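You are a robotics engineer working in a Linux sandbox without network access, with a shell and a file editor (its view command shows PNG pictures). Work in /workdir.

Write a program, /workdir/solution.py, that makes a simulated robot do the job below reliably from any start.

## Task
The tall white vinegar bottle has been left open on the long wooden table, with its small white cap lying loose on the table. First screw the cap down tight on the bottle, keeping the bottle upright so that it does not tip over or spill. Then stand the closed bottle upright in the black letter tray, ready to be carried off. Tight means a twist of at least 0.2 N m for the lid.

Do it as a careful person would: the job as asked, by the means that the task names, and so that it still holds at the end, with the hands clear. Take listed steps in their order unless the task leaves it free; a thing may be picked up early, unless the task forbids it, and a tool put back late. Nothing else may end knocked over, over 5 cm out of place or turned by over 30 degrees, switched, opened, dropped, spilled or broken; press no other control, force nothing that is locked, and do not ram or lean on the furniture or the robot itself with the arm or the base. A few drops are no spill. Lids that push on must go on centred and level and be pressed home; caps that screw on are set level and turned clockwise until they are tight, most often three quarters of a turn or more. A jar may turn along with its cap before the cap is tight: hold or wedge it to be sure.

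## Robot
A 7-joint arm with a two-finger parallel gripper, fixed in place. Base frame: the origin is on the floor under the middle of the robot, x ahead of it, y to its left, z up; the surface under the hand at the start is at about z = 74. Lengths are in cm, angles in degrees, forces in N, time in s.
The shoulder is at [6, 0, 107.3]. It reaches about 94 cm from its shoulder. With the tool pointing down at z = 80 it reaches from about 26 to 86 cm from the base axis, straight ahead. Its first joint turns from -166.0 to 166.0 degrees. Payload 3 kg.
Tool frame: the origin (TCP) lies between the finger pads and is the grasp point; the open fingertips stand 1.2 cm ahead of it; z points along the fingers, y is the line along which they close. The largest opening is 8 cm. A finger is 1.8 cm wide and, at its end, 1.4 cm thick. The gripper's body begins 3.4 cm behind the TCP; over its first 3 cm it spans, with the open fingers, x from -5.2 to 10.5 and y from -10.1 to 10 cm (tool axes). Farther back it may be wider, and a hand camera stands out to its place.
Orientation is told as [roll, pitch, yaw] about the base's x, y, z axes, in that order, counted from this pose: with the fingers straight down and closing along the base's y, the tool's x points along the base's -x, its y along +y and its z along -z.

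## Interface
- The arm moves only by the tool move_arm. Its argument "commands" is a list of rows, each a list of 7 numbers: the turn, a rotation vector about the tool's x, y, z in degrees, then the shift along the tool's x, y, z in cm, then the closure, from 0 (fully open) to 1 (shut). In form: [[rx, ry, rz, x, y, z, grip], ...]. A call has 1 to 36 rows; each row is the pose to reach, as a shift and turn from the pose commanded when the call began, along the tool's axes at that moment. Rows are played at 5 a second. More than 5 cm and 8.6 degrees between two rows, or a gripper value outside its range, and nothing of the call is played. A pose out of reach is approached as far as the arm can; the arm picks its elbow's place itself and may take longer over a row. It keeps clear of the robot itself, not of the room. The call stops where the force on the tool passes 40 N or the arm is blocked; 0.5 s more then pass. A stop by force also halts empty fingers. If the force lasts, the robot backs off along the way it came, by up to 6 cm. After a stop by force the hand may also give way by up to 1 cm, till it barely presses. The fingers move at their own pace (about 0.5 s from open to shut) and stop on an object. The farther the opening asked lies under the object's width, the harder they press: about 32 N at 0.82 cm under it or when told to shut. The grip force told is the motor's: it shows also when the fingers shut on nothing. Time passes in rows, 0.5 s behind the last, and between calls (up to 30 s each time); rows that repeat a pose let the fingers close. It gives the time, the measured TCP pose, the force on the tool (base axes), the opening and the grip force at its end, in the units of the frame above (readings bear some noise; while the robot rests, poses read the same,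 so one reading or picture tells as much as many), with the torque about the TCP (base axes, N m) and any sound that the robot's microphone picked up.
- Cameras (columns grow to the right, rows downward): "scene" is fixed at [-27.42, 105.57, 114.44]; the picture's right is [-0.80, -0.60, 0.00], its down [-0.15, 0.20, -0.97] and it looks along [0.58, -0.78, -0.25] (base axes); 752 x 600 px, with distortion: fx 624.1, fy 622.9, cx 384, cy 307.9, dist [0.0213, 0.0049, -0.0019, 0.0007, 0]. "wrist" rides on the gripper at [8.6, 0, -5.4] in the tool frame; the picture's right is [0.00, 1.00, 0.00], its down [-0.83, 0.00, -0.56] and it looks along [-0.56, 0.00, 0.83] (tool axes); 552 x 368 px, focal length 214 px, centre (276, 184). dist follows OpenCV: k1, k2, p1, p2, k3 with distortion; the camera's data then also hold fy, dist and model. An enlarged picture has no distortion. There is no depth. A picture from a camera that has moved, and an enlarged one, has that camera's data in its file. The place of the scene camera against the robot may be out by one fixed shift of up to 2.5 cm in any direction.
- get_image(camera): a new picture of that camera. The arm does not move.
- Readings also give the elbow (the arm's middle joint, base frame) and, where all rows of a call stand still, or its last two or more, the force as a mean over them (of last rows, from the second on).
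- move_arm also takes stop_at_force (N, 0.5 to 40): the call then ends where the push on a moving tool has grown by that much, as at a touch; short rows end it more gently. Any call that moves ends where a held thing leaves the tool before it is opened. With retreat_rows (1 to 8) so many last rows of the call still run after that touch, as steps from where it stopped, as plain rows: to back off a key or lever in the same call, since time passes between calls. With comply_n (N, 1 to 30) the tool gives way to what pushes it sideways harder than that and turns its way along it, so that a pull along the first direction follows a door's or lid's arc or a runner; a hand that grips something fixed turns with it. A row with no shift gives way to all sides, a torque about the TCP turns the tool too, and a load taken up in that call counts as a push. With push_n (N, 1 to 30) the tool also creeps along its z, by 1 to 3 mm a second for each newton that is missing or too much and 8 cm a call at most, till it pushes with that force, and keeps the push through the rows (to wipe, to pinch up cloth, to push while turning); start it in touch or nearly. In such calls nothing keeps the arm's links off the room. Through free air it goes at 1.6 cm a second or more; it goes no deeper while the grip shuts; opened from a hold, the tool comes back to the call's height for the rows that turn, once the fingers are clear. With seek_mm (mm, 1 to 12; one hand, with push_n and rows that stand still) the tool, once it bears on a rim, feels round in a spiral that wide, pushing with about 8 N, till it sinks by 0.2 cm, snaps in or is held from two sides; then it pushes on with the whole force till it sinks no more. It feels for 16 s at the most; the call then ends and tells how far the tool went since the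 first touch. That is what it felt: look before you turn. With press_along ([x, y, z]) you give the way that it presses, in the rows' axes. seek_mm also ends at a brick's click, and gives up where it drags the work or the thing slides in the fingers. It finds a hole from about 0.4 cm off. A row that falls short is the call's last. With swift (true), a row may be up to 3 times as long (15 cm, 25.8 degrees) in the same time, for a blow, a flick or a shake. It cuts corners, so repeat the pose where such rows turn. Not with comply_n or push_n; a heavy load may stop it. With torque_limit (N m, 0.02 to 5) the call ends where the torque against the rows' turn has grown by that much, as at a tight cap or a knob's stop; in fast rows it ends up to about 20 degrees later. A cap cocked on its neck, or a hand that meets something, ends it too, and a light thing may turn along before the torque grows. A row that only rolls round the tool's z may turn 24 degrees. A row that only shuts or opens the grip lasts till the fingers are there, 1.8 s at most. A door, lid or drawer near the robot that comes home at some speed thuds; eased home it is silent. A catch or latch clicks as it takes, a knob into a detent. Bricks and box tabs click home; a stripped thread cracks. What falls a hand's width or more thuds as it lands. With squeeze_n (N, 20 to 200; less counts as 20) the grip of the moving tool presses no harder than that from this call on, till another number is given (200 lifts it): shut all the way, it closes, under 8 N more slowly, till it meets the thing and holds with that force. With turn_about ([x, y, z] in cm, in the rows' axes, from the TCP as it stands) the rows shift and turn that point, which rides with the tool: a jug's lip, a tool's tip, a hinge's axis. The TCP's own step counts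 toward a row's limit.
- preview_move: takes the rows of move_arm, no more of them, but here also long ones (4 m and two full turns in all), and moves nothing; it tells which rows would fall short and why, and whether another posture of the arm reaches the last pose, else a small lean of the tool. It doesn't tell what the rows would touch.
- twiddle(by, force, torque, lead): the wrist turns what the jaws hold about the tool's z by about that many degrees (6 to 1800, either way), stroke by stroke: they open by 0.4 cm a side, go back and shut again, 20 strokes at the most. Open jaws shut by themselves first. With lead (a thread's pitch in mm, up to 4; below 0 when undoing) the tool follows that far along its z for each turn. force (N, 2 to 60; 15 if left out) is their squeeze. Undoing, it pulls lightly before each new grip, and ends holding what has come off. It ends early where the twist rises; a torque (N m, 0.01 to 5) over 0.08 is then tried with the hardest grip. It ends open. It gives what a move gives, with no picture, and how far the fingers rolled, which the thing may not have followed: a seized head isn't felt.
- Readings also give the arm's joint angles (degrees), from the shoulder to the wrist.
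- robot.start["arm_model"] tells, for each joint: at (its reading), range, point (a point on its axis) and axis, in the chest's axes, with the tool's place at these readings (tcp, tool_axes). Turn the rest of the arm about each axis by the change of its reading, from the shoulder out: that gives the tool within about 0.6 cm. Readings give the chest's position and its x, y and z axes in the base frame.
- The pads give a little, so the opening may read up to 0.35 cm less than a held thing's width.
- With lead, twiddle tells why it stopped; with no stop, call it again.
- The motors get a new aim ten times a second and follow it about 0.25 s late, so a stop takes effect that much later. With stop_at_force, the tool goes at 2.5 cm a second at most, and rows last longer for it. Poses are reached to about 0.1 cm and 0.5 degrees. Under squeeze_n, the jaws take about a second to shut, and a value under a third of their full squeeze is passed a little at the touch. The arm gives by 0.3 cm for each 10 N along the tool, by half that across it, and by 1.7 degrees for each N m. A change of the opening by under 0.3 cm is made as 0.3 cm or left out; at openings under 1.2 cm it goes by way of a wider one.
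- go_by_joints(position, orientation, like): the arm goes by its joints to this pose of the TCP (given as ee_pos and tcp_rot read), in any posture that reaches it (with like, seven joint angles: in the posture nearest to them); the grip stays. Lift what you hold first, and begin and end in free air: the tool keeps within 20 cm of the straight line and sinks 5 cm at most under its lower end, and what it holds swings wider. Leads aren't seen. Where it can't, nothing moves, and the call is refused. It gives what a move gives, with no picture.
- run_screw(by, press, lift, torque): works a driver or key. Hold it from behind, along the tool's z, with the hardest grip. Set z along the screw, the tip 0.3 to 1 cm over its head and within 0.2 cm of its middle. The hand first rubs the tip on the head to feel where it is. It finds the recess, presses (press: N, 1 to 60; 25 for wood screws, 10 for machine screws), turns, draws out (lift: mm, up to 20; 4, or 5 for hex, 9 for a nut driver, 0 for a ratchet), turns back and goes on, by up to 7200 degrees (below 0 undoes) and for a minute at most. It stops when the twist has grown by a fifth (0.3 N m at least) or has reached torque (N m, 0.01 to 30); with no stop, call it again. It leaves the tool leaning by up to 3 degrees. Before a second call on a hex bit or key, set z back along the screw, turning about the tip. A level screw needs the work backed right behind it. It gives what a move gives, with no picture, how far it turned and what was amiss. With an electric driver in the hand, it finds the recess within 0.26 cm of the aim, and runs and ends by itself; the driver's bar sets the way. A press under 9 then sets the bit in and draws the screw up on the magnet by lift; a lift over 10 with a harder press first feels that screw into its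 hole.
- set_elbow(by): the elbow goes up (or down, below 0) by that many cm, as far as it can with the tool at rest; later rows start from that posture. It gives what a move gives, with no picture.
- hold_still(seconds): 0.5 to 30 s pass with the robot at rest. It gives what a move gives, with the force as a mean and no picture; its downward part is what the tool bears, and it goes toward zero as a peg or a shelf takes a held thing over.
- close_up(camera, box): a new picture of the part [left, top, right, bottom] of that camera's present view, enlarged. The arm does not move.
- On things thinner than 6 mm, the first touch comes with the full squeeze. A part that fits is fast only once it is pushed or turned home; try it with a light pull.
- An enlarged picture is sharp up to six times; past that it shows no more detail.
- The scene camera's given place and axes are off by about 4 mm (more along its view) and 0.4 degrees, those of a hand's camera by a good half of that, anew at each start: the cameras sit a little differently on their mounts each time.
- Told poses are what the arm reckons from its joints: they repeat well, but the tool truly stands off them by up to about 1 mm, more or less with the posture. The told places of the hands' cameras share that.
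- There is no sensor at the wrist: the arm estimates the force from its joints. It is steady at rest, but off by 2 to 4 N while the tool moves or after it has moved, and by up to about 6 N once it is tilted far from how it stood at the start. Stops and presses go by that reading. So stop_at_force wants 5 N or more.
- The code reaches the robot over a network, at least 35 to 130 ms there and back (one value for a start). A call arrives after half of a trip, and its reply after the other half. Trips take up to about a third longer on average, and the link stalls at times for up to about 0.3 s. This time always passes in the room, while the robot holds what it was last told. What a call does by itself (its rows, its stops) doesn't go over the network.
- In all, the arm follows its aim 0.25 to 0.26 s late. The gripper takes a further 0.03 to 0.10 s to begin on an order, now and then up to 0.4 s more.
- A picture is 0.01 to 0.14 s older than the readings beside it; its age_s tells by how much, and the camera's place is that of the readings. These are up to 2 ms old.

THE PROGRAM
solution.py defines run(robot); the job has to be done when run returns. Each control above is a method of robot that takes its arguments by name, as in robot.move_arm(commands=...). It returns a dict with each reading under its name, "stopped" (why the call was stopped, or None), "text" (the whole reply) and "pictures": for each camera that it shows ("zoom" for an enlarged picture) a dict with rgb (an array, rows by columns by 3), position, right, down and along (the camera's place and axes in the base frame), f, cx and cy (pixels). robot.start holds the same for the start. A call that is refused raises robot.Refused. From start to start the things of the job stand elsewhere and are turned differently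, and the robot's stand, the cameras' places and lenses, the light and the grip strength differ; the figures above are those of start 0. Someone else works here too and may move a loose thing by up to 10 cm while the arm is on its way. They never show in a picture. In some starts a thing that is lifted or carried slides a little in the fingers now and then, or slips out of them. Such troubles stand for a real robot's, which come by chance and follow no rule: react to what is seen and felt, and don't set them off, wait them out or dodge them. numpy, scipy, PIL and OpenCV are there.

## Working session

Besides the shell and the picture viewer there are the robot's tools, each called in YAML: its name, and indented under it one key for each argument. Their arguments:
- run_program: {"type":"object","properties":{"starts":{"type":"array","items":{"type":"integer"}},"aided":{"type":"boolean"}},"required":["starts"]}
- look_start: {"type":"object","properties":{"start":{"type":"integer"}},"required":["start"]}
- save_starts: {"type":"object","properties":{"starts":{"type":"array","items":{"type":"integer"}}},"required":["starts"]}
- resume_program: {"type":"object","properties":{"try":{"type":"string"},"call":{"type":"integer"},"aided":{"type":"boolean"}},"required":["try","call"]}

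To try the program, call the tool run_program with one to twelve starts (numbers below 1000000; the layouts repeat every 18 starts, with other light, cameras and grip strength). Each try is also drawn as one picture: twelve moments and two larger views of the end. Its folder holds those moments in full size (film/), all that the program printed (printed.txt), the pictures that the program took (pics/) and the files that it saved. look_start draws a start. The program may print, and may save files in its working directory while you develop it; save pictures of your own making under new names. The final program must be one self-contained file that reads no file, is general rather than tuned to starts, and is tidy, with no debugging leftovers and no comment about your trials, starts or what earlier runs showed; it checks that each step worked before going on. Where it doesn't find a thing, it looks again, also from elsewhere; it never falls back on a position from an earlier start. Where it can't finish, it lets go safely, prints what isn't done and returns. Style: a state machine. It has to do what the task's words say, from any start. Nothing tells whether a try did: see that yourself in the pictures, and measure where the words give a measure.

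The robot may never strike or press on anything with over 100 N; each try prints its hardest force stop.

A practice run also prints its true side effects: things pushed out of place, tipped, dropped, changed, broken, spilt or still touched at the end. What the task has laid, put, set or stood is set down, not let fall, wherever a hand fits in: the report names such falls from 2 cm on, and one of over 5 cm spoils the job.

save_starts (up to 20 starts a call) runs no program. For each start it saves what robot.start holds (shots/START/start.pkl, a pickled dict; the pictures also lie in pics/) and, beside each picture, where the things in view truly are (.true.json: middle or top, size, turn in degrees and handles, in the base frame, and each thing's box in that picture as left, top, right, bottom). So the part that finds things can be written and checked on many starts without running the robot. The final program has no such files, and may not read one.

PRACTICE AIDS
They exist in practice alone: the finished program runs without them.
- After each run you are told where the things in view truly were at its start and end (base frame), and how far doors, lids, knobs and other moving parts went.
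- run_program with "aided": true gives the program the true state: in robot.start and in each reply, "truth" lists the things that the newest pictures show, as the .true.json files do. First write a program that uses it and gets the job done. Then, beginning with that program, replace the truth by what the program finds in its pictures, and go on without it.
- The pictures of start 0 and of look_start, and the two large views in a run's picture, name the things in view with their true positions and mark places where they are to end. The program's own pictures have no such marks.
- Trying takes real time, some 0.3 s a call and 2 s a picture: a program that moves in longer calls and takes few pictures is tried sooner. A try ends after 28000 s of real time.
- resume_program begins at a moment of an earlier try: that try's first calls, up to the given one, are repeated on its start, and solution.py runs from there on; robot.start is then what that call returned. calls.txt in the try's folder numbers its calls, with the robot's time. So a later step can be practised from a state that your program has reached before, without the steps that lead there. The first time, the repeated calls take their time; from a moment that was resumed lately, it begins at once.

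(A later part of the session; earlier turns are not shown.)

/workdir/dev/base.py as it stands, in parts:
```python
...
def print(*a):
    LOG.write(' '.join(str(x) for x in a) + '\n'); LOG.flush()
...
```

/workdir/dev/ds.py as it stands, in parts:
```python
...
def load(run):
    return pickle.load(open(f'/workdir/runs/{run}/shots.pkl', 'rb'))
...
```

run_program:
  starts: [1012,1013,1014,1015,1016,1017]

```text
start 1012: the program ran to its end; ended at 255 s after 144 calls; force stops 0; side effects: none; picture: runs/039_start1012/film.png
truly, at the start (base frame, cm): white vinegar bottle middle [31.5, 21.7, 86.6], turned 135.0 degrees; outgoing tray middle [32.5, 77.8, 77.0], turned -36.0 degrees; letter middle [41.0, 46.0, 74.1], turned -48.0 degrees
truly, at the end (base frame, cm): white vinegar bottle middle [31.6, 76.0, 87.0], turned 63.0 degrees; outgoing tray middle [32.5, 77.8, 77.0], turned -36.0 degrees; lid middle [31.6, 76.0, 99.2], turned 148.0 degrees
truly, parts that move: label printer print button slides from 0 (shut) to 2 (open) mm: -0 at the start, -0 to -0 on the way, -0 at the end; label printer power button slides from 0 (shut) to 2 (open) mm: -0 at the start, -0 to -0 on the way, -0 at the end; label printer lid turns from 0 (shut) to 100 (open) degrees: -0 at the start, -0 to -0 on the way, -0 at the end

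start 1013: the program ran to its end; ended at 374 s after 214 calls; force stops 0; side effects: none; picture: runs/039_start1013/film.png
truly, at the start (base frame, cm): white vinegar bottle middle [48.2, 6.4, 86.6], turned 57.0 degrees; outgoing tray middle [22.6, 65.7, 77.0], turned -45.0 degrees
truly, at the end (base frame, cm): white vinegar bottle middle [22.2, 63.7, 87.0], turned -45.0 degrees; outgoing tray middle [22.6, 65.7, 77.0], turned -45.0 degrees; lid middle [22.2, 63.7, 99.2], turned 123.0 degrees

start 1014: the program ran to its end; ended at 242 s after 140 calls; force stops 0; side effects: none; picture: runs/039_start1014/film.png
truly, at the start (base frame, cm): white vinegar bottle middle [36.6, 22.4, 86.6], turned 39.0 degrees; outgoing tray middle [25.6, 80.5, 77.0], turned -45.0 degrees
truly, at the end (base frame, cm): white vinegar bottle middle [24.9, 78.1, 87.0], turned -23.0 degrees; outgoing tray middle [25.6, 80.5, 77.0], turned -45.0 degrees; lid middle [24.9, 78.1, 99.2], turned 150.0 degrees

start 1015: the program ran to its end; ended at 292 s after 154 calls; force stops 0; side effects: none; picture: runs/039_start1015/film.png
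truly, at the start (base frame, cm): white vinegar bottle middle [68.4, 27.7, 86.6], turned -64.0 degrees; outgoing tray middle [36.0, 79.2, 77.0], turned -45.0 degrees
truly, at the end (base frame, cm): white vinegar bottle middle [35.5, 74.5, 87.0], turned -124.0 degrees; outgoing tray middle [36.0, 79.2, 77.0], turned -45.0 degrees; lid middle [35.5, 74.5, 99.2], turned 146.0 degrees
truly, parts that move: label printer power button slides from 0 (shut) to 2 (open) mm: -0 at the start, -0 to -0 on the way, -0 at the end; label printer print button slides from 0 (shut) to 2 (open) mm: -0 at the start, -0 to -0 on the way, -0 at the end

start 1016: the program ran to its end; ended at 279 s after 180 calls; force stops 0; side effects: none; picture: runs/039_start1016/film.png
truly, at the start (base frame, cm): white vinegar bottle middle [36.2, 36.3, 86.6], turned -54.0 degrees; outgoing tray middle [27.6, 78.4, 77.0], turned -45.0 degrees
truly, at the end (base frame, cm): white vinegar bottle middle [28.2, 76.9, 87.0], turned -133.0 degrees; outgoing tray middle [27.6, 78.4, 77.0], turned -45.0 degrees; lid middle [28.2, 76.9, 99.2], turned 144.0 degrees

start 1017: the program ran to its end; ended at 213 s after 119 calls; force stops 0; side effects: none; picture: runs/039_start1017/film.png
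truly, at the start (base frame, cm): white vinegar bottle middle [18.0, 33.5, 86.6], turned 36.0 degrees; outgoing tray middle [16.6, 73.9, 77.0], turned -45.0 degrees
truly, at the end (base frame, cm): white vinegar bottle middle [16.4, 73.8, 87.0], turned -51.0 degrees; outgoing tray middle [16.6, 73.9, 77.0], turned -45.0 degrees; lid middle [16.4, 73.8, 99.2], turned 154.0 degrees
```

```bash
cd /workdir/runs; cmp ../solution.py 039_start1017/solution.py && echo same; for d in 039_*; do echo "$d: [$(cat $d/printed.txt)]"; done; python - <<'E'
import glob,json,os,numpy as np,cv2
ims=[]
for d in sorted(glob.glob('039_*')):
    calls=[l.split() for l in open(d+'/calls.txt')]
    pn=[int(c[0]) for c in calls if c[3] in('get_image','close_up')]
    js=[f for f in sorted(glob.glob(d+'/pics/*.json')) if '000_' not in f]
    out='';prev=0
    for n,f in zip(pn,js):
        j=json.load(open(f)); z=j['position'][2]; zoom='zoom' in f
        k=('c' if z<100 else 'z') if zoom else ('O' if z>125 else 'h')
        gap=n-prev-1; prev=n
        out+=(f' [{gap}] ' if gap>4 else '')+k
    print(d[-4:],len(pn)==len(js),out)
    im=cv2.imread(d+'/film.png'); c=im[600:,60:580].copy()
    cv2.putText(c,d[-4:],(10,30),0,1,(0,255,255),2); ims.append(c)
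cv2.imwrite('/workdir/dev/u2.png',np.vstack([np.hstack(ims[i:i+3]) for i in (0,3)]))
E
grep -nE "open\(|pickle|truth|import " ../solution.py
```

```text
same
039_start1012: []
039_start1013: []
039_start1014: []
039_start1015: []
039_start1016: []
039_start1017: []
1012 True OOOzzzzzOOzz [12] Ozcc [8] zz [13] z [40] OOz [7] hhhhhhh [7] O
1013 True OzzzzzOOzz [12] OOzcc [8] OOzcc [6] zz [17] z [38] z [39] OOz [6] hhhhh [6] Oz [5] hh [6] O
1014 True OzzzzzOOzz [12] Ozcc [8] zz [14] z [38] OOz [7] hhhhhhh [6] O
1015 True OOOOOOzzzzzOOzz [13] OOzcc [9] zz [13] z [42] OOz [5] hhhhhhh [6] O
1016 True OOOzzzzzOOzz [15] Ozcc [7] zz [48] z [41] Oz [8] hhhhhhh [6] O
1017 True OzzzzzOzcc [10] zz [13] z [38] OOz [6] hhhhhhh [6] O
6:from contextlib import suppress
8:import cv2
9:import numpy as np
10:from scipy import ndimage, optimize
11:from scipy.spatial.transform import Rotation
```

View /workdir/dev/u2.png

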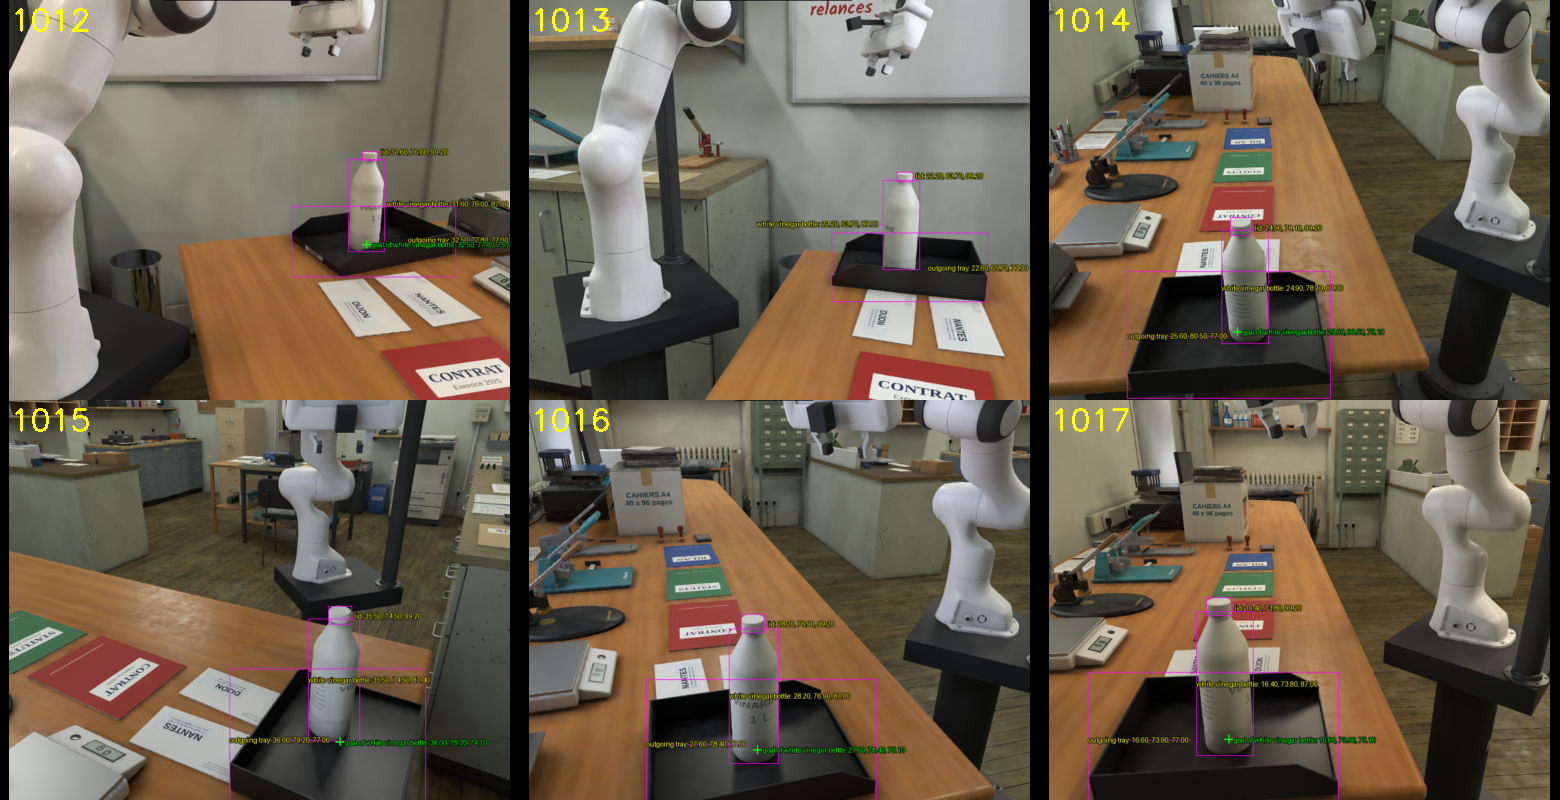

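View /workdir/runs/039_start1013/film.png

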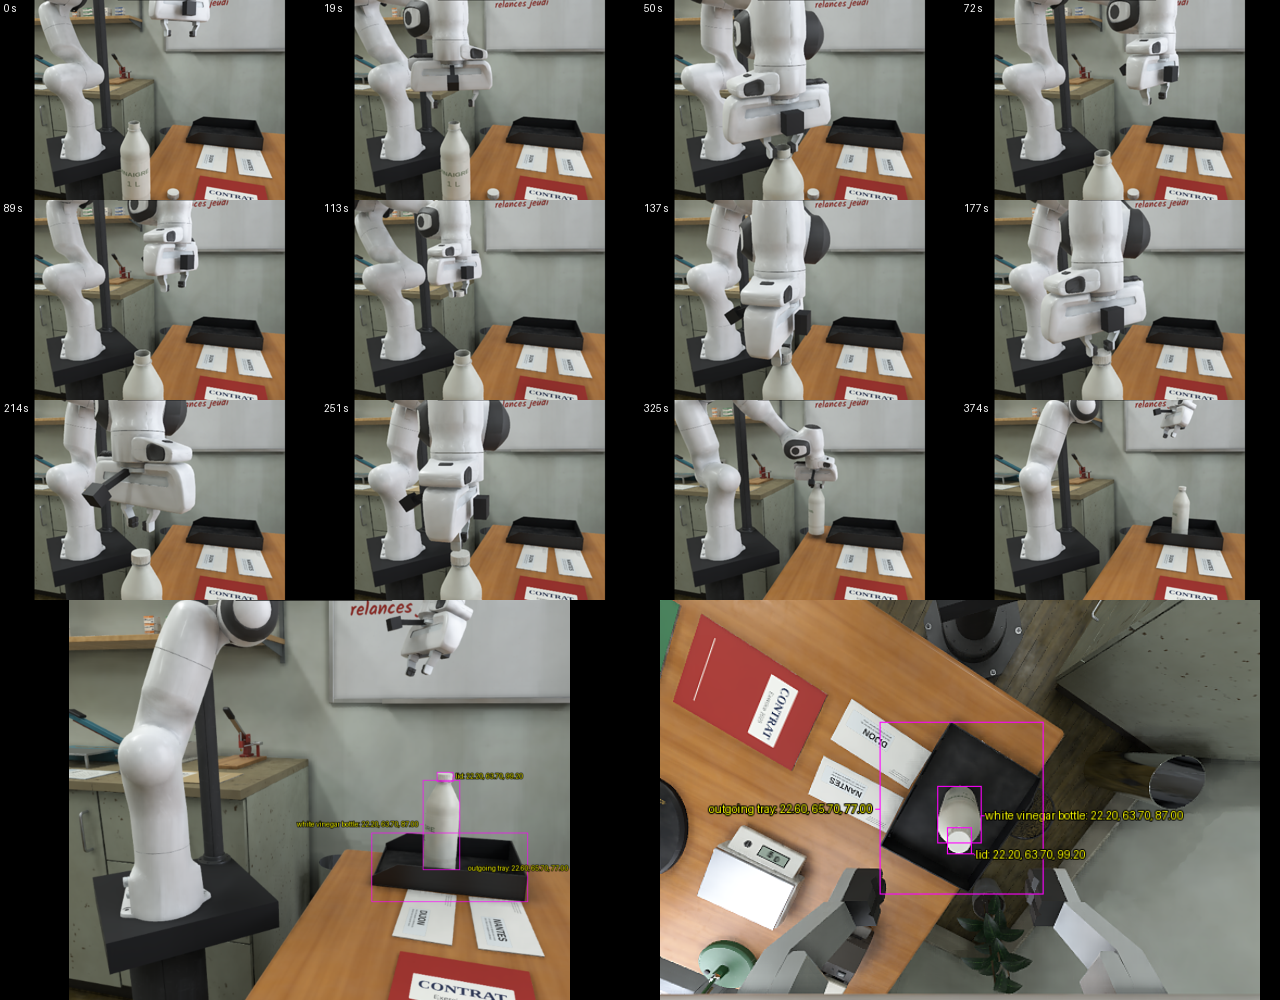

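```bash
cd /workdir/runs/039_start1013; python - <<'E'
import glob,json,cv2,numpy as np
js=[f for f in sorted(glob.glob('pics/*_wrist.json')) if '000_' not in f and json.load(open(f))['position'][2]<125]
ims=[cv2.resize(cv2.imread(f.replace('.json','.png'))[150:368,196:356],None,fx=1.5,fy=1.5,interpolation=cv2.INTER_CUBIC) for f in js]
cv2.imwrite('/workdir/dev/u1.png',np.hstack(ims))
c=[l.split() for l in open('calls.txt')]; t=[float(x[1]) for x in c]
print(' '.join((f'{b-a:.1f}' if x[3]=='move_arm' else x[3][0].upper()) for a,b,x in list(zip([0]+t,t,c))[40:85]))
E
cd ../039_start1016; python - <<'E'
c=[l.split() for l in open('calls.txt')]; t=[float(x[1]) for x in c]
print(' '.join((f'{b-a:.1f}' if x[3]=='move_arm' else x[3][0].upper()) for a,b,x in list(zip([0]+t,t,c))[52:115]))
E
```

```text
2.0 C 1.6 C 1.4 1.7 1.8 1.5 2.4 1.6 2.9 2.2 G 3.6 G 1.9 2.9 1.2 C 2.0 C 1.5 C 1.4 1.7 1.4 1.6 2.7 7.0 C 1.6 C 2.1 1.2 1.1 1.2 2.2 1.7 1.2 1.1 4.0 4.0 1.7 1.4 2.9
1.6 2.7 4.6 4.5 C 1.5 C 2.1 1.9 1.1 1.3 1.2 1.1 1.1 2.0 1.1 0.7 1.2 1.1 1.2 1.1 1.3 1.2 0.9 1.1 1.4 1.1 0.9 1.2 1.1 1.4 1.1 0.9 1.2 1.1 1.3 1.2 0.9 1.1 1.4 1.1 0.9 1.3 2.1 1.1 1.1 4.0 3.9 1.8 1.3 2.9 1.4 1.2 4.8 4.7 C 2.3 1.1 1.2 1.1 1.5 1.2 1.8
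```

View /workdir/dev/u1.png

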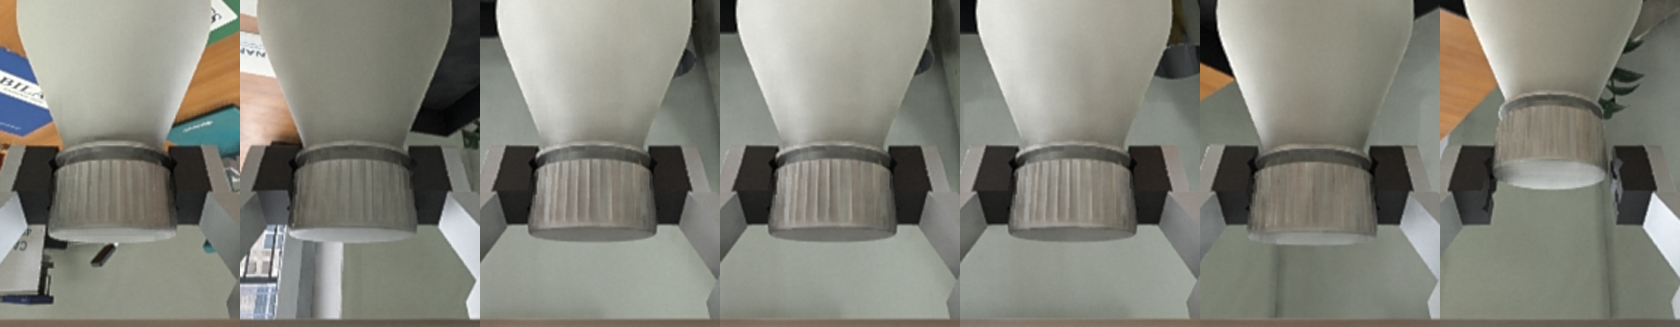

